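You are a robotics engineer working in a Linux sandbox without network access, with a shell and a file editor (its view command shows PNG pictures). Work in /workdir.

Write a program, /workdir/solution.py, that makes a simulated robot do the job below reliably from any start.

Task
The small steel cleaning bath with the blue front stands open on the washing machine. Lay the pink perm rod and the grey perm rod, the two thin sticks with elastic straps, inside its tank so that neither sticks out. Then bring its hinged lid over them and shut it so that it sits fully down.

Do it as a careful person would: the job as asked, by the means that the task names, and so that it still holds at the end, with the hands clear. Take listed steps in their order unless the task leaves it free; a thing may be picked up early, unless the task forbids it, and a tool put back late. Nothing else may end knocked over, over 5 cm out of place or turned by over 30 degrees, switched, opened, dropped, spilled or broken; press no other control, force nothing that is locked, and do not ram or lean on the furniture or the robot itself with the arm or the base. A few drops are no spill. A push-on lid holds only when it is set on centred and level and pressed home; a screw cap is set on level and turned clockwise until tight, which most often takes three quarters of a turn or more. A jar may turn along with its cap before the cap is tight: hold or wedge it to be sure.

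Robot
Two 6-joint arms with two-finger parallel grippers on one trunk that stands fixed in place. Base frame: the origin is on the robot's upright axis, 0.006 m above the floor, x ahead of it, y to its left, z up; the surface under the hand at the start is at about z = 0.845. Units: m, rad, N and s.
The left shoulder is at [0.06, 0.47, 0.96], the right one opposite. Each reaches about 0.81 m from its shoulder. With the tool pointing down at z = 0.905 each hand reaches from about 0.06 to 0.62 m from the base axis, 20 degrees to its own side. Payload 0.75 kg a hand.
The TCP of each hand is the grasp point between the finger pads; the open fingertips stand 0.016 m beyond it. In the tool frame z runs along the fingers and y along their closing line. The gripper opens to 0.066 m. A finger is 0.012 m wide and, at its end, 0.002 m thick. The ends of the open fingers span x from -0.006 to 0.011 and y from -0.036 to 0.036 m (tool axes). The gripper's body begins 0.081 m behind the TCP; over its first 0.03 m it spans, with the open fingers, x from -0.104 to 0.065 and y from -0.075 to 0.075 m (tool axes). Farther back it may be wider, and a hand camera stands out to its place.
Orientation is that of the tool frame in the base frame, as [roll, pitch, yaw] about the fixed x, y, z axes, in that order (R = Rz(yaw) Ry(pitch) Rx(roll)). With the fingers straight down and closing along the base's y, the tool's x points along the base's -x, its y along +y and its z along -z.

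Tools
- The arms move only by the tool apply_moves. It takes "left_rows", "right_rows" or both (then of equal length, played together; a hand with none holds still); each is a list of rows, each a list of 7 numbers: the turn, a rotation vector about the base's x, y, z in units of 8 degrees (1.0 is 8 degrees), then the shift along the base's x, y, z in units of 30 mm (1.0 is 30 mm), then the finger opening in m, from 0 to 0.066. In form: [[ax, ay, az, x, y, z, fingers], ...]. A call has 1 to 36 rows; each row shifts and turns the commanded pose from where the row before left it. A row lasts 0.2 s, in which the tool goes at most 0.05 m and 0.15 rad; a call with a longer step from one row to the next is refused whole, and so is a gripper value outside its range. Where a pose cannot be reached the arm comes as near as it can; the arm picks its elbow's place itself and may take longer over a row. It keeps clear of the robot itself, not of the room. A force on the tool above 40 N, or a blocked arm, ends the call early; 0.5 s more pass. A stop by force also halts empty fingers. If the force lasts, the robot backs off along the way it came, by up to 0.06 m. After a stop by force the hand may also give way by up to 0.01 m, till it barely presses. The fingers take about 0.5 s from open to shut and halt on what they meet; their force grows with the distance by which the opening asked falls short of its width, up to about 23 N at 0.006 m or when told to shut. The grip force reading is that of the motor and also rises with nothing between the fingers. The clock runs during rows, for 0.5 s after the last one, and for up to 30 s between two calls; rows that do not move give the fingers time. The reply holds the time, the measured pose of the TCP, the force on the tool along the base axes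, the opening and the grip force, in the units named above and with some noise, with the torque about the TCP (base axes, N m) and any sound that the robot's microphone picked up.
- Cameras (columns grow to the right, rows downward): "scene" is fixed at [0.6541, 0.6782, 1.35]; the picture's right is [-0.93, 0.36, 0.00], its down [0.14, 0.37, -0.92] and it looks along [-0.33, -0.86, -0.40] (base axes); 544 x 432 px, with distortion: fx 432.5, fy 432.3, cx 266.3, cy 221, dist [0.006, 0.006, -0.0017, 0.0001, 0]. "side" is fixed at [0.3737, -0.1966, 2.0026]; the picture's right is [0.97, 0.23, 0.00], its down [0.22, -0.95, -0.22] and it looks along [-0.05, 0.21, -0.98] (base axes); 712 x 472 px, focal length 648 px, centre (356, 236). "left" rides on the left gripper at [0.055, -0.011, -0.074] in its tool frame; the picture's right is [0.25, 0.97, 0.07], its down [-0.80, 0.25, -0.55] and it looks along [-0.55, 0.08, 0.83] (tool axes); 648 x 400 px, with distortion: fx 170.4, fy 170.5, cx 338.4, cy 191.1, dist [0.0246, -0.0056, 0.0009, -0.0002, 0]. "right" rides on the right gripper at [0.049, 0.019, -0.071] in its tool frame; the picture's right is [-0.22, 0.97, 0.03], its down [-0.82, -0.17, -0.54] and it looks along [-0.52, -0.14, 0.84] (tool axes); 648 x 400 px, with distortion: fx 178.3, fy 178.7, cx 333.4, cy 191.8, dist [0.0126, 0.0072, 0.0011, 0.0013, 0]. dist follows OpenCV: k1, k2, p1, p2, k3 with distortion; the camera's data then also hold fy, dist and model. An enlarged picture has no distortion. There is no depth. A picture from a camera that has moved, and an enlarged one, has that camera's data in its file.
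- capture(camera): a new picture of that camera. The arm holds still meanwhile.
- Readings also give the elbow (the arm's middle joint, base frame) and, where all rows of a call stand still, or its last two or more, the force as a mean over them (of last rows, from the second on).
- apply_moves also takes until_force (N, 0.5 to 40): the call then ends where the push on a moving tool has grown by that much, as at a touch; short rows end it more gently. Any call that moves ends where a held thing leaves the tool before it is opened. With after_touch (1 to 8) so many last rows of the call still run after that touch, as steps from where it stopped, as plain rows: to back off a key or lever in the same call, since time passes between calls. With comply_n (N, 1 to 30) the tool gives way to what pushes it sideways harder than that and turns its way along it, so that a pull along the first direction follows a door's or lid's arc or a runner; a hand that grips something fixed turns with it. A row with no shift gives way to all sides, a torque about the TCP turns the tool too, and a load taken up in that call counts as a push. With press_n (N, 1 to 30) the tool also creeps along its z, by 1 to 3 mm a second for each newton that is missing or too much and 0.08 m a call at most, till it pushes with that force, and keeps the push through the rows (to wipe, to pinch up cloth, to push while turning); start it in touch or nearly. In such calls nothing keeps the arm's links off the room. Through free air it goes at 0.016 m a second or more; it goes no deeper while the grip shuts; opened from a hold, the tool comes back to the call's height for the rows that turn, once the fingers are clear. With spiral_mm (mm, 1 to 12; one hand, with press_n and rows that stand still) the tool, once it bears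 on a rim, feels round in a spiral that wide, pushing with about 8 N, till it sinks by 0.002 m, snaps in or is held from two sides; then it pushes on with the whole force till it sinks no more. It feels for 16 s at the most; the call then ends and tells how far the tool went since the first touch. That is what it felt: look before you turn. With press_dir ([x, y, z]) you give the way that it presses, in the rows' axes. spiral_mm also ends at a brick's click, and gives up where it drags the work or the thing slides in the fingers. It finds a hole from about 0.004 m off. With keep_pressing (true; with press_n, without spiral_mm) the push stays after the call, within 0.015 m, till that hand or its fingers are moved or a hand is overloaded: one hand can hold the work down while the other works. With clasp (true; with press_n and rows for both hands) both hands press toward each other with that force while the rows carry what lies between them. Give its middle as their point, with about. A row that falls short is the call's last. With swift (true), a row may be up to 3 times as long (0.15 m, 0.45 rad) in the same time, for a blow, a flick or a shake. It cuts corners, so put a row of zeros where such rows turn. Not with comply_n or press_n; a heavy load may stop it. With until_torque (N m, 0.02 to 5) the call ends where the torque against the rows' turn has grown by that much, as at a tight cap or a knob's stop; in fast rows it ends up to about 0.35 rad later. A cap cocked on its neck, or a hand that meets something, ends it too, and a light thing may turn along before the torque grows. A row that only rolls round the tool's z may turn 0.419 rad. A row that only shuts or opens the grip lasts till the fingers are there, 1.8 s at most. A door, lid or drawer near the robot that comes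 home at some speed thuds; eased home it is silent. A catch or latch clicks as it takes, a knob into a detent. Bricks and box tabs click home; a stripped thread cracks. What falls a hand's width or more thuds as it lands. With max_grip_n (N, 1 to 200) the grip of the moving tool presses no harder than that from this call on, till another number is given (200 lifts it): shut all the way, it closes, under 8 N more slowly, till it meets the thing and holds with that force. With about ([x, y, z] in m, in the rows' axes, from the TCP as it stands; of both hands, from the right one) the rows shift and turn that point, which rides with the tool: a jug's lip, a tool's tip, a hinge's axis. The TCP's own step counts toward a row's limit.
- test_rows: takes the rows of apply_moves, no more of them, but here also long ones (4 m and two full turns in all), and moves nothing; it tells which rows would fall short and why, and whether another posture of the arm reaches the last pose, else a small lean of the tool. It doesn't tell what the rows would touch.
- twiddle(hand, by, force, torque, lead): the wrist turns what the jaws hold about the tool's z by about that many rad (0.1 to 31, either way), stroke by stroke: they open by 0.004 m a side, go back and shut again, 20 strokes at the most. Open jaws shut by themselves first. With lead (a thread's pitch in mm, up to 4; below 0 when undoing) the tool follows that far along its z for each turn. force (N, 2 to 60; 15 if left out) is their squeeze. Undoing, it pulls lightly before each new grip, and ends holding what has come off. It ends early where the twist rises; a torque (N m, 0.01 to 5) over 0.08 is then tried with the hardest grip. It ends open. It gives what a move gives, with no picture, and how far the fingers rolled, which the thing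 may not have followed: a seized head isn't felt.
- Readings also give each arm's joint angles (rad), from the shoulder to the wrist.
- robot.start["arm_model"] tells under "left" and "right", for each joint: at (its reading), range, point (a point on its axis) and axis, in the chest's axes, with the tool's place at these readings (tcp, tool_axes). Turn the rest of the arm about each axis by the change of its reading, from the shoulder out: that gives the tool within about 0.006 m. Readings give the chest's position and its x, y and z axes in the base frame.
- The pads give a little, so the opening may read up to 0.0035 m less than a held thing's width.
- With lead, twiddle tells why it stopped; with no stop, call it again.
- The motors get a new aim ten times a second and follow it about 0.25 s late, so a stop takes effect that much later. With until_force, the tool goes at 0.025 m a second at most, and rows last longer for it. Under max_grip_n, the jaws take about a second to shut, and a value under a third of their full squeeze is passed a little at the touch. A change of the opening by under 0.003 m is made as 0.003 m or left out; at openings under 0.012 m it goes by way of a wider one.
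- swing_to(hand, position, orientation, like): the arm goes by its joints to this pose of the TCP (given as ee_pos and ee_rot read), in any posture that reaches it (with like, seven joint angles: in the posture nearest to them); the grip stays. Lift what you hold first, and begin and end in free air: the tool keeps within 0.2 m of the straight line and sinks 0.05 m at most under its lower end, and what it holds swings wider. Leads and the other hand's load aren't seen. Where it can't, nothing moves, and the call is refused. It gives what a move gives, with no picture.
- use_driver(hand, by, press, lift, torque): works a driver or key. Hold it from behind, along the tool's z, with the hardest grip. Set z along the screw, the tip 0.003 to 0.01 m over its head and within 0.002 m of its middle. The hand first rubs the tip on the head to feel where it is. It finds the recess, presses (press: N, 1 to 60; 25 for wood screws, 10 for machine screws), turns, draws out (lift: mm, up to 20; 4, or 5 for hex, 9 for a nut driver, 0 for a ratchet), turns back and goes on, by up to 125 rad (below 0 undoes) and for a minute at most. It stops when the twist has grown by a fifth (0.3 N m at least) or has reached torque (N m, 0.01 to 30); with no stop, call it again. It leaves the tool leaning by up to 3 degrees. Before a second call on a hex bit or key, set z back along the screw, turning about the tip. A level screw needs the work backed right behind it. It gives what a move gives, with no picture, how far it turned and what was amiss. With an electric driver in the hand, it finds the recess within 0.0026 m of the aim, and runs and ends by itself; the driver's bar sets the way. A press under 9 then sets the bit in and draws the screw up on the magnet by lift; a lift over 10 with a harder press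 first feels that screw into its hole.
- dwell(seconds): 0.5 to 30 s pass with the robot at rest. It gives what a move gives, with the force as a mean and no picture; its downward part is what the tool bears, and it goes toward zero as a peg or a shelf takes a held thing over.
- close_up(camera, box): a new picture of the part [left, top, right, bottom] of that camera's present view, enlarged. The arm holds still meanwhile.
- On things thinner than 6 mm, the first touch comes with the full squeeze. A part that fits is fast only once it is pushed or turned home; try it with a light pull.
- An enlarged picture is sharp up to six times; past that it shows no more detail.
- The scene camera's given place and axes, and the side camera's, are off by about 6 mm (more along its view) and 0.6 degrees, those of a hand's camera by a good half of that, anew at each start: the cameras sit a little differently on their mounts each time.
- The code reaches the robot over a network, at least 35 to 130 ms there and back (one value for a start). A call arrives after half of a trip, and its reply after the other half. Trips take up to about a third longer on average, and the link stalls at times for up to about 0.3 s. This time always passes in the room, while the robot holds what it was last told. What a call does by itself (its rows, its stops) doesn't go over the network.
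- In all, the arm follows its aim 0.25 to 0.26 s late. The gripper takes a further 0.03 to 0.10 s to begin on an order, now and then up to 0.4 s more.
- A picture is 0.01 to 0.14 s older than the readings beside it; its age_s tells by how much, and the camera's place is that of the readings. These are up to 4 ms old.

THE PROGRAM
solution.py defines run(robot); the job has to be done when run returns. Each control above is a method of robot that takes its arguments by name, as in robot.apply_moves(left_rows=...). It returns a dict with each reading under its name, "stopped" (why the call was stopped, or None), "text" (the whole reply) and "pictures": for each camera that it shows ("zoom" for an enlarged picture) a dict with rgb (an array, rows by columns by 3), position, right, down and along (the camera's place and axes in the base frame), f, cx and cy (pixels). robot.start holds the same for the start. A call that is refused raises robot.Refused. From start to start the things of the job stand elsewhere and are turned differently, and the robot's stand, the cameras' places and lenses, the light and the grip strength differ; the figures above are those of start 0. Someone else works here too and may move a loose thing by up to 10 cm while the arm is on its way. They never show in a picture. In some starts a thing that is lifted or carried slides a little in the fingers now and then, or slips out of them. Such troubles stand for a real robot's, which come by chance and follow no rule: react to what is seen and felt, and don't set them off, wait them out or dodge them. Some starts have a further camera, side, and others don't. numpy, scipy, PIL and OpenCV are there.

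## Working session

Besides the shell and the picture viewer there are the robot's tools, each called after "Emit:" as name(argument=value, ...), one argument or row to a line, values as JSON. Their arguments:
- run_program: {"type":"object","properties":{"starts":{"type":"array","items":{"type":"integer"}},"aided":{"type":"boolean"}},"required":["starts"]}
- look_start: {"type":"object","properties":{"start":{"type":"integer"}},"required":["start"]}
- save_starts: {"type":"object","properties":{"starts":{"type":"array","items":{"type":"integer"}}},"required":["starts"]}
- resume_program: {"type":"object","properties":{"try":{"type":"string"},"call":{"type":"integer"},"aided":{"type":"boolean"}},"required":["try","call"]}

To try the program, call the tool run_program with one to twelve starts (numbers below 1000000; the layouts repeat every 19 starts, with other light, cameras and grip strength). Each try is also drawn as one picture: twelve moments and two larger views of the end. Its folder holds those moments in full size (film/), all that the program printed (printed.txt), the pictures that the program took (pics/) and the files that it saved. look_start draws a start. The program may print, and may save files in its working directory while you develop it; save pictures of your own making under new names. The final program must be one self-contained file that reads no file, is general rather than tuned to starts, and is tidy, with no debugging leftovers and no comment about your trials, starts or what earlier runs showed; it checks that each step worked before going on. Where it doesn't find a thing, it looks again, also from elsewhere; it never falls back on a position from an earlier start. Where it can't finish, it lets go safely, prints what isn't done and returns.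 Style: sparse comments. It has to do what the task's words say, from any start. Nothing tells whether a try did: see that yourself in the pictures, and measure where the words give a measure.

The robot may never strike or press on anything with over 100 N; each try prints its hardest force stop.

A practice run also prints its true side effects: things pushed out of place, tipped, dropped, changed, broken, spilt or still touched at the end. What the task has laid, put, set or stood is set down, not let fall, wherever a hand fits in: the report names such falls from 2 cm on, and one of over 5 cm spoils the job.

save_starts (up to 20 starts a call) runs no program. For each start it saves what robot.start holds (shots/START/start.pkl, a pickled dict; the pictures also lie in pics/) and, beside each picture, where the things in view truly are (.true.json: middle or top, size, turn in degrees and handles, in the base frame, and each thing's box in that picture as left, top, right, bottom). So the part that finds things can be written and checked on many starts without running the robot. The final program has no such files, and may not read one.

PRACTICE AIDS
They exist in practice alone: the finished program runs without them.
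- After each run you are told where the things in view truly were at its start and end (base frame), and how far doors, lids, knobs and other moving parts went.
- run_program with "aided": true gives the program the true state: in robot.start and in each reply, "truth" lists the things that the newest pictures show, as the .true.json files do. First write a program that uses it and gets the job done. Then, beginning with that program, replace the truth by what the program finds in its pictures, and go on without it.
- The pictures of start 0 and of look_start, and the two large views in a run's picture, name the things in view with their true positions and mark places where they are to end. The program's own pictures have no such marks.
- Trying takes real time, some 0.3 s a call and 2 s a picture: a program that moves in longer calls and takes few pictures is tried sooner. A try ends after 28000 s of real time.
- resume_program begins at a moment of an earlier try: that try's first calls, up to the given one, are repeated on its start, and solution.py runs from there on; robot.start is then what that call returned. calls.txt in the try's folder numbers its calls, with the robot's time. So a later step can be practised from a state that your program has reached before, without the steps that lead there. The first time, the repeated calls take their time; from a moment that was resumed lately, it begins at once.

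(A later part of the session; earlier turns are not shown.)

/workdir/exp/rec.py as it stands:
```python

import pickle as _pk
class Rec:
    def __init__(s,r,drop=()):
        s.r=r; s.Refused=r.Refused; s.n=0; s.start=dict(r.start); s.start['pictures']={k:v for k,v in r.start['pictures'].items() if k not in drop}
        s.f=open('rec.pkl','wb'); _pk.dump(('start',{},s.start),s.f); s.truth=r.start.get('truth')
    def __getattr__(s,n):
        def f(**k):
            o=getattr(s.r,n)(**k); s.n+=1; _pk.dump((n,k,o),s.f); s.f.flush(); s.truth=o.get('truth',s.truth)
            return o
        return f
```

Emit:
run_program(
  starts=[8,16,2,14,9,18],
)

```text
start 8: the program ran to its end; ended at 406 s after 175 calls; force stops 0; side effects: none; picture: runs/009_start8/film.png
truly, at the start (base frame, m): perm rod middle [0.565, -0.19, 0.848], turned 120.0 degrees; ultrasonic bath middle [0.518, 0.035, 0.902], turned -119.0 degrees; perm rod middle [0.476, 0.24, 0.848], turned 140.0 degrees; ultrasonic bath lid middle [0.585, -0.003, 1.038], turned to 100.0 degrees (shut 0.0, open 100.0); ultrasonic bath timer middle [0.427, 0.028, 0.896], turned to 0.0 degrees (shut 0.0, open 240.0); ultrasonic bath cord middle [0.55, -0.132, 0.872]; washer program dial middle [0.254, 0.034, 0.768], turned to -0.0 degrees (shut 0.0, open 315.0); washer power button middle [0.271, -0.12, 0.752], slid to -0.0 (shut 0.0, open 0.002); washer soap drawer middle [0.335, 0.22, 0.761], slid to 0.0 (shut 0.0, open 0.2); washer start button middle [0.277, -0.225, 0.752], slid to -0.0 (shut 0.0, open 0.002)
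truly, at the end (base frame, m): perm rod middle [0.531, 0.024, 0.933], turned 43.0 degrees; ultrasonic bath middle [0.518, 0.035, 0.902], turned -119.0 degrees; perm rod middle [0.476, 0.24, 0.848], turned 140.0 degrees; ultrasonic bath lid middle [0.585, -0.003, 1.038], turned to 100.0 degrees (shut 0.0, open 100.0); mug middle [0.651, 0.191, 0.889], turned 38.0 degrees; washer soap drawer middle [0.335, 0.22, 0.761], slid to 0.0 (shut 0.0, open 0.2); ultrasonic bath timer middle [0.427, 0.028, 0.896], turned to 0.0 degrees (shut 0.0, open 240.0); washer program dial middle [0.254, 0.034, 0.768], turned to -0.0 degrees (shut 0.0, open 315.0); ultrasonic bath cord middle [0.55, -0.132, 0.872]; ultrasonic bath plug middle [0.657, -0.117, 0.861], turned -86.0 degrees
truly, parts that move: ultrasonic bath lid turns from 0 (shut) to 100 (open) degrees: 100 at the start, 100 to 100 on the way, 100 at the end; ultrasonic bath timer turns from 0 (shut) to 240 (open) degrees: 0 at the start, 0 to 0 on the way, 0 at the end; washer program dial turns from 0 (shut) to 315 (open) degrees: -0 at the start, -0 to -0 on the way, -0 at the end; washer power button slides from 0 (shut) to 2 (open) mm: -0 at the start, -0 to -0 on the way, -0 at the end; washer soap drawer slides from 0 (shut) to 200 (open) mm: 0 at the start, 0 to 0 on the way, 0 at the end; washer start button slides from 0 (shut) to 2 (open) mm: -0 at the start, -0 to -0 on the way, -0 at the end; tumble dryer water tank slides from 0 (shut) to 200 (open) mm: 0 at the start, 0 to 0 on the way, 0 at the end
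the grey rod is not where it was
the grey rod is not where it was
the grey rod is not where it was
the grey rod is not where it was
the grey rod is not where it was
the grey rod is not where it was
the grey rod is not where it was
NOT DONE grey

start 16: the program ran to its end; ended at 847 s after 344 calls; force stops 0; side effects: none; picture: runs/009_start16/film.png
truly, at the start (base frame, m): perm rod middle [0.56, -0.085, 0.851], turned -25.0 degrees; ultrasonic bath middle [0.456, 0.126, 0.904], turned -149.0 degrees; perm rod middle [0.301, 0.321, 0.851], turned -46.0 degrees; ultrasonic bath lid middle [0.49, 0.068, 1.041], turned to 92.3 degrees (shut 0.0, open 100.0); ultrasonic bath timer middle [0.374, 0.166, 0.898], turned to 0.0 degrees (shut 0.0, open 240.0); tumble dryer water tank middle [0.347, -0.402, 0.762], slid to 0.0 (shut 0.0, open 0.2); tumble dryer program dial middle [0.282, -0.592, 0.77], turned to -0.0 degrees (shut 0.0, open 315.0); washer soap drawer middle [0.313, 0.235, 0.763], slid to 0.0 (shut 0.0, open 0.2); washer program dial middle [0.24, 0.047, 0.77], turned to -0.0 degrees (shut 0.0, open 315.0)
truly, at the end (base frame, m): perm rod middle [0.453, 0.095, 0.936], turned 31.0 degrees; ultrasonic bath middle [0.456, 0.126, 0.904], turned -149.0 degrees; perm rod middle [0.488, 0.144, 0.935], turned 153.0 degrees; ultrasonic bath lid middle [0.454, 0.129, 0.97], turned to -0.0 degrees (shut 0.0, open 100.0)
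truly, parts that move: ultrasonic bath lid turns from 0 (shut) to 100 (open) degrees: 92.3 at the start, -0 to 92.3 on the way, -0 at the end; ultrasonic bath timer turns from 0 (shut) to 240 (open) degrees: 0 at the start, 0 to 0 on the way, 0 at the end; tumble dryer water tank slides from 0 (shut) to 200 (open) mm: 0 at the start, 0 to 0 on the way, 0 at the end; tumble dryer program dial turns from 0 (shut) to 315 (open) degrees: -0 at the start, -0 to -0 on the way, -0 at the end; washer soap drawer slides from 0 (shut) to 200 (open) mm: 0 at the start, 0 to 0 on the way, 0 at the end; washer program dial turns from 0 (shut) to 315 (open) degrees: -0 at the start, -0 to -0 on the way, -0 at the end; washer power button slides from 0 (shut) to 2 (open) mm: -0 at the start, -0 to -0 on the way, -0 at the end; washer start button slides from 0 (shut) to 2 (open) mm: -0 at the start, -0 to -0 on the way, -0 at the end
the grey rod is not where it was
the grey rod is not where it was
the grey rod is not to be seen

start 2: the program ran to its end; ended at 1738 s after 539 calls; force stops 0; side effects: none; picture: runs/009_start2/film.png
truly, at the start (base frame, m): perm rod middle [0.391, -0.155, 0.849], turned 73.0 degrees; ultrasonic bath middle [0.433, 0.132, 0.903], turned 76.0 degrees; perm rod middle [0.387, 0.311, 0.849], turned -180.0 degrees; ultrasonic bath lid middle [0.358, 0.151, 1.039], turned to 100.0 degrees (shut 0.0, open 100.0); ultrasonic bath cord middle [0.321, 0.253, 0.868]; ultrasonic bath plug middle [0.418, 0.266, 0.861], turned -89.0 degrees; tumble dryer water tank middle [0.36, -0.42, 0.76], slid to 0.0 (shut 0.0, open 0.2); tumble dryer program dial middle [0.288, -0.608, 0.768], turned to -0.0 degrees (shut 0.0, open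 315.0); washer soap drawer middle [0.353, 0.217, 0.761], slid to 0.0 (shut 0.0, open 0.2)
truly, at the end (base frame, m): perm rod middle [0.421, 0.151, 0.933], turned 63.0 degrees; ultrasonic bath middle [0.433, 0.132, 0.903], turned 76.0 degrees; perm rod middle [0.416, 0.094, 0.934], turned 179.0 degrees; ultrasonic bath lid middle [0.358, 0.151, 1.039], turned to 100.0 degrees (shut 0.0, open 100.0); tumble dryer water tank middle [0.36, -0.42, 0.76], slid to 0.0 (shut 0.0, open 0.2); ultrasonic bath cord middle [0.321, 0.253, 0.868]
truly, parts that move: ultrasonic bath lid turns from 0 (shut) to 100 (open) degrees: 100 at the start, 100 to 100 on the way, 100 at the end; tumble dryer water tank slides from 0 (shut) to 200 (open) mm: 0 at the start, 0 to 0 on the way, 0 at the end; tumble dryer program dial turns from 0 (shut) to 315 (open) degrees: -0 at the start, -0 to -0 on the way, -0 at the end; washer soap drawer slides from 0 (shut) to 200 (open) mm: 0 at the start, 0 to 0 on the way, 0 at the end; washer program dial turns from 0 (shut) to 315 (open) degrees: -0 at the start, -0 to -0 on the way, -0 at the end; washer power button slides from 0 (shut) to 2 (open) mm: -0 at the start, -0 to -0 on the way, -0 at the end; washer start button slides from 0 (shut) to 2 (open) mm: -0 at the start, -0 to -0 on the way, -0 at the end; washer door turns from 0 (shut) to 130 (open) degrees: 0 at the start, 0 to 0 on the way, 0 at the end
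the grey rod is not to be seen
the grey rod is not to be seen
the grey rod is not to be seen
the grey rod is not to be seen
the grey rod is not to be seen
the grey rod is not to be seen
NOT DONE grey

start 14: the program ran to its end; ended at 1581 s after 526 calls; force stops 0; side effects: none; picture: runs/009_start14/film.png
truly, at the start (base frame, m): perm rod middle [0.392, 0.205, 0.864], turned 19.0 degrees; ultrasonic bath middle [0.412, -0.042, 0.918], turned 26.0 degrees; perm rod middle [0.449, -0.217, 0.864], turned 74.0 degrees; ultrasonic bath lid middle [0.379, 0.027, 1.053], turned to 100.0 degrees (shut 0.0, open 100.0); ultrasonic bath timer middle [0.49, -0.089, 0.911], turned to 0.0 degrees (shut 0.0, open 240.0); ultrasonic bath cord middle [0.39, 0.105, 0.878]; washer program dial middle [0.294, -0.047, 0.783], turned to -0.0 degrees (shut 0.0, open 315.0); ultrasonic bath plug middle [0.47, 0.107, 0.876], turned -85.0 degrees
truly, at the end (base frame, m): perm rod middle [0.391, -0.029, 0.948], turned -154.0 degrees; ultrasonic bath middle [0.412, -0.042, 0.918], turned 26.0 degrees; perm rod middle [0.46, -0.03, 0.948], turned 96.0 degrees; ultrasonic bath lid middle [0.379, 0.027, 1.053], turned to 100.0 degrees (shut 0.0, open 100.0); tumble dryer water tank middle [0.404, -0.494, 0.775], slid to 0.0 (shut 0.0, open 0.2); ultrasonic bath timer middle [0.49, -0.089, 0.911], turned to 0.0 degrees (shut 0.0, open 240.0)
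truly, parts that move: ultrasonic bath lid turns from 0 (shut) to 100 (open) degrees: 100 at the start, 100 to 100 on the way, 100 at the end; ultrasonic bath timer turns from 0 (shut) to 240 (open) degrees: 0 at the start, 0 to 0 on the way, 0 at the end; washer program dial turns from 0 (shut) to 315 (open) degrees: -0 at the start, -0 to -0 on the way, -0 at the end; washer soap drawer slides from 0 (shut) to 200 (open) mm: 0 at the start, 0 to 0 on the way, 0 at the end; washer power button slides from 0 (shut) to 2 (open) mm: -0 at the start, -0 to -0 on the way, -0 at the end; washer start button slides from 0 (shut) to 2 (open) mm: -0 at the start, -0 to -0 on the way, -0 at the end; washer door turns from 0 (shut) to 130 (open) degrees: 0 at the start, 0 to 0 on the way, 0 at the end; tumble dryer water tank slides from 0 (shut) to 200 (open) mm: 0 at the start, 0 to 0 on the way, 0 at the end
the fingers do not get down to the pink rod
the pink rod is not between the fingers
the right hand does not see the bath where it should be
the right hand does not see the bath where it should be
the grey rod is not to be seen
the grey rod is not to be seen
the grey rod is not to be seen
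the grey rod is not to be seen
NOT DONE grey

start 9: the program ran to its end; ended at 1777 s after 586 calls; force stops 0; side effects: none; picture: runs/009_start9/film.png
truly, at the start (base frame, m): perm rod middle [0.41, -0.243, 0.866], turned -39.0 degrees; ultrasonic bath middle [0.548, 0.051, 0.92], turned -67.0 degrees; perm rod middle [0.482, 0.255, 0.866], turned 25.0 degrees; ultrasonic bath lid middle [0.619, 0.08, 1.056], turned to 100.0 degrees (shut 0.0, open 100.0); tumble dryer water tank middle [0.355, -0.423, 0.778], slid to 0.0 (shut 0.0, open 0.2); tumble dryer program dial middle [0.278, -0.609, 0.786], turned to -0.0 degrees (shut 0.0, open 315.0); ultrasonic bath timer middle [0.498, -0.025, 0.914], turned to 0.0 degrees (shut 0.0, open 240.0); washer program dial middle [0.278, 0.031, 0.786], turned to -0.0 degrees (shut 0.0, open 315.0); washer soap drawer middle [0.364, 0.214, 0.779], slid to 0.0 (shut 0.0, open 0.2)
truly, at the end (base frame, m): perm rod middle [0.551, 0.055, 0.951], turned 0.0 degrees; ultrasonic bath middle [0.548, 0.051, 0.92], turned -67.0 degrees; perm rod middle [0.564, 0.005, 0.951], turned 6.0 degrees; ultrasonic bath lid middle [0.619, 0.08, 1.056], turned to 100.0 degrees (shut 0.0, open 100.0); tumble dryer water tank middle [0.355, -0.423, 0.778], slid to 0.0 (shut 0.0, open 0.2); ultrasonic bath plug middle [0.677, -0.132, 0.878], turned -88.0 degrees
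truly, parts that move: ultrasonic bath lid turns from 0 (shut) to 100 (open) degrees: 100 at the start, 100 to 100 on the way, 100 at the end; tumble dryer water tank slides from 0 (shut) to 200 (open) mm: 0 at the start, 0 to 0 on the way, 0 at the end; tumble dryer program dial turns from 0 (shut) to 315 (open) degrees: -0 at the start, -0 to -0 on the way, -0 at the end; ultrasonic bath timer turns from 0 (shut) to 240 (open) degrees: 0 at the start, 0 to 0 on the way, 0 at the end; washer program dial turns from 0 (shut) to 315 (open) degrees: -0 at the start, -0 to -0 on the way, -0 at the end; washer soap drawer slides from 0 (shut) to 200 (open) mm: 0 at the start, 0 to 0 on the way, 0 at the end; washer power button slides from 0 (shut) to 2 (open) mm: -0 at the start, -0 to -0 on the way, -0 at the end; washer start button slides from 0 (shut) to 2 (open) mm: -0 at the start, -0 to -0 on the way, -0 at the end
the grey rod is not to be seen
the grey rod is not to be seen
the grey rod is not to be seen
the grey rod is not to be seen
the grey rod is not to be seen
the grey rod is not to be seen
NOT DONE grey

start 18: the program ran to its end; ended at 1751 s after 539 calls; force stops 0; side effects: none; picture: runs/009_start18/film.png
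truly, at the start (base frame, m): perm rod middle [0.522, 0.178, 0.859], turned -100.0 degrees; ultrasonic bath middle [0.367, 0.087, 0.912], turned 14.0 degrees; perm rod middle [0.368, -0.129, 0.859], turned -1.0 degrees; ultrasonic bath lid middle [0.35, 0.159, 1.049], turned to 97.4 degrees (shut 0.0, open 100.0); ultrasonic bath cord middle [0.41, 0.216, 0.892]; ultrasonic bath timer middle [0.434, 0.025, 0.906], turned to 0.0 degrees (shut 0.0, open 240.0); ultrasonic bath plug middle [0.479, 0.18, 0.87], turned -93.0 degrees; tumble dryer water tank middle [0.321, -0.417, 0.77], slid to 0.0 (shut 0.0, open 0.2); tumble dryer program dial middle [0.245, -0.603, 0.778], turned to -0.0 degrees (shut 0.0, open 315.0); washer soap drawer middle [0.329, 0.221, 0.771], slid to 0.0 (shut 0.0, open 0.2); washer program dial middle [0.244, 0.037, 0.778], turned to -0.0 degrees (shut 0.0, open 315.0)
truly, at the end (base frame, m): perm rod middle [0.326, 0.073, 0.943], turned -61.0 degrees; ultrasonic bath middle [0.367, 0.087, 0.912], turned 14.0 degrees; perm rod middle [0.418, 0.101, 0.943], turned -89.0 degrees; ultrasonic bath lid middle [0.35, 0.159, 1.049], turned to 97.5 degrees (shut 0.0, open 100.0); ultrasonic bath timer middle [0.434, 0.025, 0.906], turned to 0.0 degrees (shut 0.0, open 240.0); washer start button middle [0.26, -0.222, 0.762], slid to -0.0 (shut 0.0, open 0.002); washer power button middle [0.257, -0.117, 0.762], slid to -0.0 (shut 0.0, open 0.002); tumble dryer water tank middle [0.321, -0.417, 0.77], slid to 0.0 (shut 0.0, open 0.2); ultrasonic bath plug middle [0.479, 0.18, 0.87], turned -93.0 degrees; mug middle [0.738, 0.154, 0.899], turned 49.0 degrees
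truly, parts that move: ultrasonic bath lid turns from 0 (shut) to 100 (open) degrees: 97.4 at the start, 97.4 to 97.5 on the way, 97.5 at the end; ultrasonic bath timer turns from 0 (shut) to 240 (open) degrees: 0 at the start, 0 to 0 on the way, 0 at the end; tumble dryer water tank slides from 0 (shut) to 200 (open) mm: 0 at the start, 0 to 0 on the way, 0 at the end; tumble dryer program dial turns from 0 (shut) to 315 (open) degrees: -0 at the start, -0 to -0 on the way, -0 at the end; washer soap drawer slides from 0 (shut) to 200 (open) mm: 0 at the start, 0 to 0 on the way, 0 at the end; washer program dial turns from 0 (shut) to 315 (open) degrees: -0 at the start, -0 to -0 on the way, -0 at the end; washer power button slides from 0 (shut) to 2 (open) mm: -0 at the start, -0 to -0 on the way, -0 at the end; washer start button slides from 0 (shut) to 2 (open) mm: -0 at the start, -0 to -0 on the way, -0 at the end
the grey rod is not to be seen
the grey rod is not to be seen
the grey rod is not to be seen
the grey rod is not to be seen
the grey rod is not to be seen
the grey rod is not to be seen
NOT DONE grey
```

```bash
cd /workdir && ls && wc -l src/*.py && cat build.sh && cat src/6_job.py
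```

```text
__pycache__
build.sh
dev.py
exp
meas.py
mont.py
o.txt
pics
pics.py
rect.py
runs
shots
show.py
solution.py
src
start0
summ.py
t_bath.py
t_plan.py
t_rod.py
v
  186 src/1_robot.py
  339 src/2_bath.py
  149 src/3_rods.py
  288 src/4_plan.py
  189 src/5_move.py
  362 src/6_job.py
 1513 total
#!/bin/bash
# dev build: ./build.sh [side]  (argument = camera to hide)
cd /workdir; (cat src/*.py exp/rec.py; echo "DROP=('$1',)"; cat exp/wrap.py) > solution.py; python -m py_compile solution.py
# ---------------------------------------------------------------- the job

ATTEMPTS, GOOD_BATH, GOOD_ROD, SHUT = 7, 0.5, 0.5, np.radians(1.5)
SEARCH_SPOTS = [(0.42, 0.22), (0.62, 0.18), (0.33, 0.04), (0.45, 0.38), (0.66, 0.02), (0.66, 0.36)]
NO_LOAD = np.zeros((0, 3))


def note(*words):
    pass


def lookout(arm, point=None):
    """A high posture that faces a point, or straight ahead."""
    ahead = X if point is None else point - arm.model.shoulder
    return np.array([arm.model.sense * np.arctan2(ahead[1], ahead[0]), -0.35, 1.25, 0, 1.9, 0])


class Job:
    def __init__(self, robot):
        self.rig = Rig(robot)
        self.scene = None
        self.overviews = {}
        self.stowed = {}
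        self.busy = None
        self.carrying = None

    @property
    def bath(self):
        return self.scene.bath

    def nearest_arm(self, point):
        return min(self.rig.arms, key=lambda arm: norm(point - arm.model.shoulder))

    def other_arm(self, arm):
        return next(other for other in self.rig.arms if other is not arm)

    def engage(self, arm):
        """Only one arm at a time is over the top."""
        if self.busy not in (None, arm):
            self.busy.follow(plan_route(self.busy, self.scene, lookout(self.busy), NO_LOAD)[0], 0.04)
        self.busy = arm

    def travel(self, arm, pose, load=NO_LOAD):
        self.engage(arm)
        postures, room = plan_route(arm, self.scene, arm.joints_for(*pose), load)
        if room.min() < min(room[0], room[-1], 0.02) - 0.012:
            raise Setback(f"the {arm.name} arm finds no clear way")
        arm.follow(postures)

    def back_off(self):
        """After a setback: free the hand, keep a rod that it holds, and see where the bath is."""
        arm = self.busy
        if arm:
            if not arm.holds_rod:
                if self.carrying:
                    arm.set_opening(min(max(arm.gap + 0.008, RELEASE_GAP), WIDE_OPEN))
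                self.carrying = None
            place, axes = arm.true_pose
            if place[2] < self.bath.z + 0.3:
                arm.rise(0.045 * (Z - axes[:, 2]))
            if not self.carrying:
                self.engage(None)
                arm.set_opening(WIDE_OPEN)
        self.follow_bath()

    def persist(self, step, *arguments):
        """Repeat a step till it reports success."""
        troubled = False
        for _ in range(ATTEMPTS):
            try:
                if troubled:
                    self.back_off()
                troubled = False
                if step(*arguments):
                    return True
            except (Setback, self.rig.robot.Refused) as setback:
                print(setback)
                note("SETBACK", setback)
                troubled = True
        return False

    # ---- the bath

    def find_bath(self):
        views = [camera.look() for camera in self.rig.fixed_cameras]
        found = locate_bath(views)
        for arm in self.rig.arms:
            if not found and not self.carrying:
                arm.follow(np.linspace(arm.model.solve(*arm.pose), lookout(arm, LIKELY_BATH.top), 15), 0.04)
                views.append(arm.camera.look(LIKELY_BATH.top, 0.3))
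                found = locate_bath(views)
        if found:
            bath, views = found
            note("bath", bath, [edge_match(bath, view) for view in views])
            self.scene = Scene(bath, [], cloud(), cloud(), cloud())
            self.overviews = {}
            for view in views:
                view.camera.learn(view)
            self.map_top(*views)
        for arm in self.rig.arms:
            if any(view.camera.arm is arm for view in views):
                arm.follow(np.linspace(arm.model.solve(*arm.pose), lookout(arm), 15), 0.04)
        if not found:
            raise Setback("the bath is not to be seen")

    def follow_bath(self):
        """Measure the lid, and find the bath anew if it has been moved."""
        if self.scene:
            views = [camera.look(self.bath.top, 0.2) for camera in self.rig.fixed_cameras]
            bath, support = measure_lid(self.bath, views)
            note("follow", bath, support)
            if support > 0.15:
                self.scene.bath = bath
                return
        self.find_bath()

    def watch_bath(self):
        view = self.rig.fixed_cameras[-1].look(self.bath.top, 0.3)
        bath, (view,) = fit_bath(self.bath, [view], self.bath, np.array([0.004, 0.004, 0.001, 0.03, 0.05]), (3, 3, 2, 2))
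        share, length = edge_match(bath, view)
        note("watch", share, length)
        if share < 0.42 and length > 0.8:
            raise Setback("the bath is not where it was")

    def sight_bath(self, arm, point=None, radius=0.18):
        """Learn the hand's error from how its camera sees the bath. Returns the view, or None if it doesn't fit."""
        view = arm.camera.look(self.bath.top if point is None else point, radius)
        bath, view = register(self.bath, view, KNOWN_BATH)
        share, length = edge_match(bath, view)
        note("register", arm.name, share, length, np.degrees(view.fix[:3]), view.fix[3:] * 1e3)
        if share < GOOD_BATH or length < 0.6:
            return None
        arm.camera.learn(view)
        return view

    def check_bath(self, arm):
        view = self.sight_bath(arm)
        if not view:
            raise Setback(f"the {arm.name} hand does not see the bath where it should be")
        return view

    def map_top(self, *views):
        self.overviews.update({view.camera.name: view for view in views})
        views = list(self.overviews.values())
        self.scene.mugs = find_mugs(views, self.bath)
        self.scene.unfit = cloud(find_unfit(views, self.bath) + ROD_HEIGHT * Z)
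        note("mugs", self.scene.mugs)

    def survey(self):
        if not self.scene:
            for arm in self.rig.arms:
                arm.follow(np.linspace(arm.model.solve(*arm.pose), lookout(arm), 15), 0.04)
            self.find_bath()
        for arm in self.rig.arms:
            self.travel(arm, plan_look(arm, self.scene, self.bath.top, distances=(0.34, 0.5)))
            view = self.sight_bath(arm, radius=0.28)
            if not view:
                raise Setback(f"the {arm.name} hand does not see the bath where it should be")
            self.map_top(view)
        return True

    # ---- the rods

    def search_views(self):
        self.engage(None)
        for camera in reversed(self.rig.fixed_cameras):
            view = camera.look()
            self.map_top(view)
            yield view, vec(0.5, 0, self.bath.z + ROD_HEIGHT), 0.45
        for (x, y), side in itertools.product(SEARCH_SPOTS, (1, -1)):
            spot = vec(x, side * y, self.bath.z + ROD_HEIGHT)
            arm = self.nearest_arm(spot)
            self.travel(arm, plan_look(arm, self.scene, spot, distances=(0.42, 0.55)))
            yield arm.camera.look(spot, 0.2), spot, 0.25

    def spot_rod(self, camera, rod, radius=0.14, reach=0.03):
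        view = camera.look(rod.middle, radius)
        found = search_rod(view, self.bath, rod.colour, rod.middle, reach)
        note("spot", camera.name, found)
        return (found[0] if found and found[0].match > GOOD_ROD else None), view

    def find_rod(self, colour):
        for view, centre, reach in self.search_views():
            for guess in search_rod(view, self.bath, colour, centre, reach, 4):
                rod, close_view = self.spot_rod(view.camera, guess) if guess.match > 0.4 else (None, None)
                if rod:
                    rod = self.inspect(rod, close_view)
                    if rod:
                        return rod
                    break
        return None

    def inspect(self, rod, first_view):
        """Confirm a rod from above with the nearer hand, and map the cord round it."""
        arm = self.nearest_arm(rod.middle)
        self.travel(arm, plan_look(arm, self.scene, rod.middle, [first_view.origin] if first_view.camera.arm else []))
        overview = self.sight_bath(arm, (rod.middle + self.bath.top) / 2, 0.3)
        if overview:
            self.map_top(overview)
        seen, view = self.spot_rod(arm.camera, rod, reach=0.06)
        if not seen or abs(wrap(seen.yaw - rod.yaw, np.pi)) > 0.4:
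            return None
        sightings = [(first_view, rod), (view, seen)]
        if overview or first_view.camera.arm:
            _, rod = max(sightings, key=lambda pair: unit(pair[0].origin - pair[1].middle)[2] * pair[1].match)
        eyes = [view.origin for view, _ in sightings]
        while True:
            views = [aligned(view, replace(seen, yaw=rod.yaw), rod) for view, seen in sightings]
            self.scene.cord = cloud(find_cord(views, self.bath, rod))
            note("cord", self.scene.cord.n, cloud_distance(self.scene.cord, rod.points, 1).min())
            if len(eyes) == 4 or norm((self.scene.cord.data - rod.middle)[:, :2]).min() > 0.07:
                return rod
            self.travel(arm, plan_look(arm, self.scene, rod.middle, eyes))
            seen, view = self.spot_rod(arm.camera, rod, reach=0.06)
            eyes.append(view.origin)
            if seen:
                sightings.append((view, seen))

    def see_in_tank(self, view, colour):
        level = self.bath.foot + FLOAT_LEVEL * Z
        found = [rod for rod in search_rod(view, self.bath, colour, level, 0.08, 3)
                 if tank_room(self.bath.to_own(rod.points)).min() > 0]
        note("in tank", found)
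        if found and found[0].match > GOOD_ROD:
            self.stowed[colour] = found[0]
            self.scene.laid = cloud(*[rod.points for rod in self.stowed.values()])
            return True
        return False

    def look_into_tank(self, colour):
        eyes = []
        for arm in sorted(self.rig.arms * 2, key=lambda arm: arm is not self.busy):
            self.travel(arm, plan_look(arm, self.scene, self.bath.foot + FLOAT_LEVEL * Z, eyes, (0.24, 0.45)))
            view = self.check_bath(arm)
            eyes.append(view.origin)
            if self.see_in_tank(view, colour):
                return True
        return False

    def choose_transfer(self, rod):
        plans = []
        for arm in self.rig.arms:
            if norm((rod.middle - arm.model.shoulder)[:2]) < 0.78:
                price, least = grip_prices(arm, self.scene, rod)
                if least < TOO_HARD:
                    plans.append(plan_transfer(arm, self.other_arm(arm), self.scene, price, least, not self.handed_over))
                    note("plan", arm.name, least, plans[-1].cost, plans[-1].grip, plans[-1].into_tank,
                         self.scene.distance(posed(*plans[-1].drop.path(4), arm.shape(RELEASE_GAP))).min())
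        plans = [plan for plan in plans if plan.cost < TOO_HARD]
        if not plans:
            raise Setback(f"neither arm can take the {rod.colour} rod to the tank")
        return min(plans, key=lambda plan: plan.cost)

    def pick_up(self, rod, plan):
        arm, grip = plan.arm, plan.grip
        _, yaw, lean = plan_grasp(arm, self.scene, rod, grip)
        grasp = reach_for(grip, rod.middle, yaw, lean)
        self.travel(arm, grasp.hover)
        for tolerance in (0.035, 0.015, 0.01):
            arm.settle(*grasp.hover, 0.004)
            seen, view = self.spot_rod(arm.camera, rod, 0.085, 0.035)
            if not seen or norm(seen.middle - rod.middle) > tolerance or abs(wrap(seen.yaw - yaw, np.pi)) > 0.25:
                raise Setback(f"the {rod.colour} rod is not where it was")
            note("hover off", (seen.middle - rod.middle) * 1e3, np.degrees(wrap(seen.yaw - yaw, np.pi)), "lean", np.degrees(lean))
            arm.camera.learn(aligned(view, seen, replace(rod, yaw=seen.yaw)))
            yaw += wrap(seen.yaw - yaw, np.pi)
            grasp = reach_for(grip, rod.middle, yaw, lean)
            if norm(seen.middle - rod.middle) < 0.006:
                break
        self.watch_bath()
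        arm.set_opening(GRASP_GAP)
        left = arm.lower(grasp, 0.018)
        note("touch", left)
        if left > 0.02:
            raise Setback(f"the fingers do not get down to the {rod.colour} rod")
        self.carrying = plan
        arm.set_opening(0)
        note("gap", arm.gap)
        if not arm.holds_rod:
            raise Setback(f"the {rod.colour} rod is not between the fingers")
        slide = plan_slide(arm, self.scene, grasp, grip)
        if slide.any():
            note("slide", slide)
            arm.rise(slide + 0.004 * Z)
        arm.rise(1.3 * grasp.lift)

    def lay_down(self, plan):
        arm, drop = plan.arm, plan.drop
        if plan.into_tank:
            postures, room = plan_route(arm, self.scene, arm.joints_for(*drop.hover), plan.grip.points)
            arm.follow(postures[:max(np.flatnonzero(room > 0.03), default=1) + 1])
            self.sight_bath(arm) or self.watch_bath()
        self.travel(arm, drop.hover, plan.grip.points)
        arm.settle(*drop.hover, 0.004)
        if plan.into_tank:
            self.check_bath(arm)
        if not arm.holds_rod:
            raise Setback("the rod has slipped out")
        left = arm.lower(drop, 0 if plan.into_tank else 0.025)
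        note("drop left", left, (arm.true_pose[0] - drop.place) * 1e3, "gap", arm.gap)
        if left > 0.02:
            raise Setback("the rod does not get down to its place")
        arm.set_opening(RELEASE_GAP)
        self.carrying = None
        arm.rise(drop.lift)
        arm.set_opening(WIDE_OPEN)

    def stow(self, colour):
        if self.carrying:
            arm, held = self.carrying.arm, self.carrying.grip
            plan = plan_transfer(arm, self.other_arm(arm), self.scene, held.change_cost, 0, not self.handed_over)
        else:
            if self.was_taken and self.look_into_tank(colour):
                return True
            rod = self.find_rod(colour)
            if not rod:
                raise Setback(f"the {colour} rod is not to be seen")
            note("rod", rod)
            plan = self.choose_transfer(rod)
            self.pick_up(rod, plan)
        self.was_taken = plan.into_tank
        self.lay_down(plan)
        self.handed_over = not plan.into_tank
        return plan.into_tank and self.see_in_tank(self.check_bath(plan.arm), colour)

    # ---- the lid

    def push_lid(self):
        end = 0.8 if self.bath.lid > 1.2 else 0
        cost, arm, poses = cheapest(plan_stroke(arm, self.scene, end) for arm in self.rig.arms)
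        note("stroke", arm.name, cost)
        if cost > TOO_HARD:
            raise Setback("neither arm can reach the lid")
        self.travel(arm, plan_look(arm, self.scene, self.bath.top))
        self.check_bath(arm)
        arm.set_opening(0)
        self.travel(arm, poses[0])
        arm.settle(*poses[0], 0.004)
        for pose in poses[1:-2]:
            arm.steer(*pose)
        if end:
            arm.steer(*poses[-2])
        else:
            note("lid left", arm.lower(Reach(*poses[-2], 0.02 * Z), 0.03))
        arm.rise(poses[-1][0] - poses[-2][0])
        self.scene.bath = replace(self.bath, lid=end)
        self.engage(None)
        arm.set_opening(WIDE_OPEN)
        self.follow_bath()
        return end == 0 and self.bath.lid < SHUT


def run(robot):
    job = Job(robot)
    job.persist(job.survey)
    for colour in ("pink", "grey"):
        job.handed_over = job.was_taken = False
        if not job.persist(job.stow, colour):
            print("NOT DONE", colour)
            return
    if not job.persist(job.push_lid):
        print("NOT DONE lid")
```

```bash
cd /workdir && cat src/3_rods.py
```

```text
# ---------------------------------------------------------------- rods and other things on the work top

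ROD_HALF, ROD_END, ROD_WAIST, ROD_HEIGHT = 0.0382, 0.0062, 0.0038, 0.0075
STATIONS = np.linspace(-0.9, 0.9, 10)
BLACK = -1.15  # tone against the bare top


@dataclass(frozen=True)
class Rod:
    colour: str
    middle: np.ndarray
    yaw: float
    half: float = ROD_HALF
    match: float = 0.0

    @property
    def points(self):
        return rod_points(self.middle, heading(self.yaw))


def heading(yaw):
    return vec(np.cos(yaw), np.sin(yaw), 0)


def rod_points(middle, direction):
    """Centres of balls as thick as the rod's ends that fill it."""
    return middle[..., None, :] + scaled(np.linspace(-1, 1, 7) * (ROD_HALF - ROD_END), direction[..., None, :])


def backdrop(view, bath, point, radius):
    """The tone of the bright, bare surface round a point."""
    around = point + grid(*[np.linspace(-radius, radius, 25)] * 2, [0])
    pixels = view.project(around)
    tones = view.pick(view.tone, pixels)[view.shows(pixels) & ~bath.hides(around, view.origin)]
    if len(tones) < 10:
        tones = view.tone[::8, ::8].reshape(-1, 3)
    return np.median(tones[tones[:, 1] >= np.median(tones[:, 1])], axis=0)


def rod_match(view, bath, colour, white, middle, yaw, half, slack):
    """How well the picture shows the waisted outline of such a rod, from 0 to 1."""
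    def contrast(core, inner, outer):
        pixels = view.project(np.stack(np.broadcast_arrays(core, inner, outer)))
        centre, inside, outside = view.blend(view.tone, pixels) - white
        red, green, blue = np.moveaxis(inside - outside, -1, 0)
        if colour == "pink":
            strength = np.tanh(np.minimum(red - green, 0.25 + 2 * (blue - green)) / 0.25)
        else:
            strength = np.tanh((1.5 * (blue - red) - green) / 0.3) * np.clip((0.4 - np.ptp(centre, axis=-1)) / 0.12, 0, 1)
        black = np.minimum(centre.max(-1), outside.max(-1)) < BLACK
        return np.where(view.shows(pixels).all(0) & ~black & ~bath.hides(core, view.origin, 0.004), strength.clip(0), 0.35)

    direction = heading(yaw)[..., None, :]
    rays = unit(middle - view.origin)[..., None, :]
    across = unit(np.cross(direction, rays))
    step = np.hypot(slack, 1.5 * norm(middle - view.origin) / view.focal[0])[..., None]
    axis = middle[..., None, :] + scaled(scaled(half, STATIONS), direction)
    radii = ROD_WAIST + (ROD_END - ROD_WAIST) * np.abs(STATIONS) ** 1.3
    sides, ends = [], []
    for sign in (-1, 1):
        sides.append(contrast(axis, axis + scaled((radii - step).clip(0), sign * across),
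                              axis + scaled(radii + step, sign * across)))
        end = middle[..., None, :] + scaled(scaled(half, [sign]), direction)
        ray = unit(end - view.origin)
        cap, outward = ROD_END * np.abs((ray * direction).sum(-1)), sign * np.cross(ray, across)
        within = end + scaled(cap - step, outward)
        beyond = end + scaled(cap + 1.3 * step, outward) + scaled(np.linspace(-0.008, 0.008, 5), across)
        ends.append(contrast(within, within, beyond).min(-1))
    return (2 * np.minimum(*sides) + sum(sides)).mean(-1) / 4 * (0.4 + 0.3 * sum(ends))


def search_rod(view, bath, colour, centre, reach, count=1):
    """The likeliest poses of a rod whose middle is level with the centre and within reach of it."""
    white = backdrop(view, bath, centre, np.clip(reach, 0.06, 0.2))
    places = centre + grid(*[np.arange(-reach, reach, 0.003)] * 2, [0])
    places = places[view.shows(view.project(places))]
    around = view.pick(view.tone, view.project(places[:, None] + 0.013 * heading(np.arange(8) * np.pi / 4)))
    differences = np.abs(around - view.pick(view.tone, view.project(places))[:, None]).max(-1)
    stands_out = np.minimum(differences[:, :4], differences[:, 4:]).max(1) * ~bath.hides(places, view.origin)
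    places = places[stands_out > min(0.15, reach)]
    if not len(places):
        return []
    yaws = np.arange(20) * np.pi / 20
    scores = np.array([rod_match(view, bath, colour, white, places, np.array(yaw), ROD_HALF, 0.005) for yaw in yaws])
    rods = []
    for k in peaks(places, scores.max(0), 0.02, count + 1):
        def mismatch(x, y, yaw, half):
            return -rod_match(view, bath, colour, white, vec(x, y, centre[2]), yaw, half, 0.001)

        start = np.array([*places[k, :2], yaws[scores[:, k].argmax()], ROD_HALF])
        miss, (x, y, yaw, half) = minimise(mismatch, start[:, None] + np.outer((0.006, 0.006, 0.15, 0.005), (-1, 1)),
                                           size=20, rounds=25)
        rods.append(Rod(colour, vec(x, y, centre[2]), yaw, half, -miss))
    return sorted(rods, key=lambda rod: -rod.match)[:count]


def aligned(view, seen, rod):
    """The view, corrected so that the rod seen in it lies where the rod is known to be."""
    twist = about(Z, wrap(rod.yaw - seen.yaw, np.pi))
    origin = rod.middle + twist @ (view.origin - seen.middle)
    return view.fixed([*turn_vector(twist @ turn(view.fix[:3])), *(origin - view.given_origin)])


def find_cord(views, bath, rod):
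    """Points near the rod that look like cord or plug in every view that shows them."""
    points = rod.middle + grid(*[np.arange(-0.12, 0.121, 0.004)] * 2, np.arange(-0.002, 0.13, 0.004))
    points = points[(tank_room(bath.to_own(points)) < -0.02) & (cKDTree(rod.points).query(points)[0] > 0.013)]
    support = np.zeros(len(points))
    for view in views:
        scale = view.scale(rod.middle)
        black = ((view.tone - backdrop(view, bath, rod.middle, 0.08)).max(-1) < BLACK + 0.15).astype(np.uint8)
        broad = cv2.morphologyEx(black, cv2.MORPH_OPEN, np.ones((int(0.06 * scale) | 1,) * 2, np.uint8))
        pixels = view.project(points)
        seen = view.shows(pixels) & ~bath.hides(points, view.origin, 0.004)
        near_black, near_broad = (view.pick(cv2.distanceTransform(1 - mask, cv2.DIST_L2, 3), pixels) < reach * scale
                                  for mask, reach in ((black, 0.002 + 0.02 * norm(points - rod.middle)), (broad, 0.02)))
        keep = near_black | ~seen
        points, support = points[keep], (support + (seen & ~near_broad))[keep]
    return points[support >= min(len(views), 2)]


def find_mugs(views, bath):
    """Feet of coloured, upright things about as big as a mug."""
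    feet = grid(np.arange(*WORK_AREA[0], 0.008), np.arange(*WORK_AREA[1], 0.008), [bath.z])
    feet = feet[tank_room(bath.to_own(feet)) < -0.045]
    sweep, height = grid(np.linspace(-1.1, 1.1, 6), np.linspace(0.012, 0.085, 5)).T
    scores = np.zeros(len(feet))
    for view in views:
        facing = np.arctan2(*(view.origin - feet).T[1::-1])
        wall = feet[:, None] + 0.04 * heading(facing[:, None] + sweep) + scaled(height, Z)
        pixels = view.project(wall)
        tones = view.pick(view.tone, pixels) - backdrop(view, bath, bath.foot, 0.2)
        seen = view.shows(pixels) & ~bath.hides(wall + 0.3 * unit(wall - view.origin), view.origin, 0.005)
        scores += (seen * np.where(tones[..., 2] - tones[..., 0] > 0.45, 1, -1)).mean(1)
    return [feet[k] for k in peaks(feet, np.where(scores > 0.4, scores, -np.inf), 0.15, 2)]


def find_unfit(views, bath):
    """Points at the height of the top where it is not seen to be bare."""
    points = grid(np.arange(0.15, 0.75, 0.006), np.arange(-0.32, 0.32, 0.006), [bath.z])
    bare, marked = np.zeros((2, len(points)), bool)
    for view in views:
        pixels = view.project(points)
        seen = view.shows(pixels) & ~bath.hides(points, view.origin, 0.008)
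        odd = np.abs(view.pick(view.tone, pixels) - backdrop(view, bath, bath.foot, 0.17)).max(-1) > 0.5
        bare, marked = bare | seen, marked | seen & odd
    return points[marked | ~bare]
```

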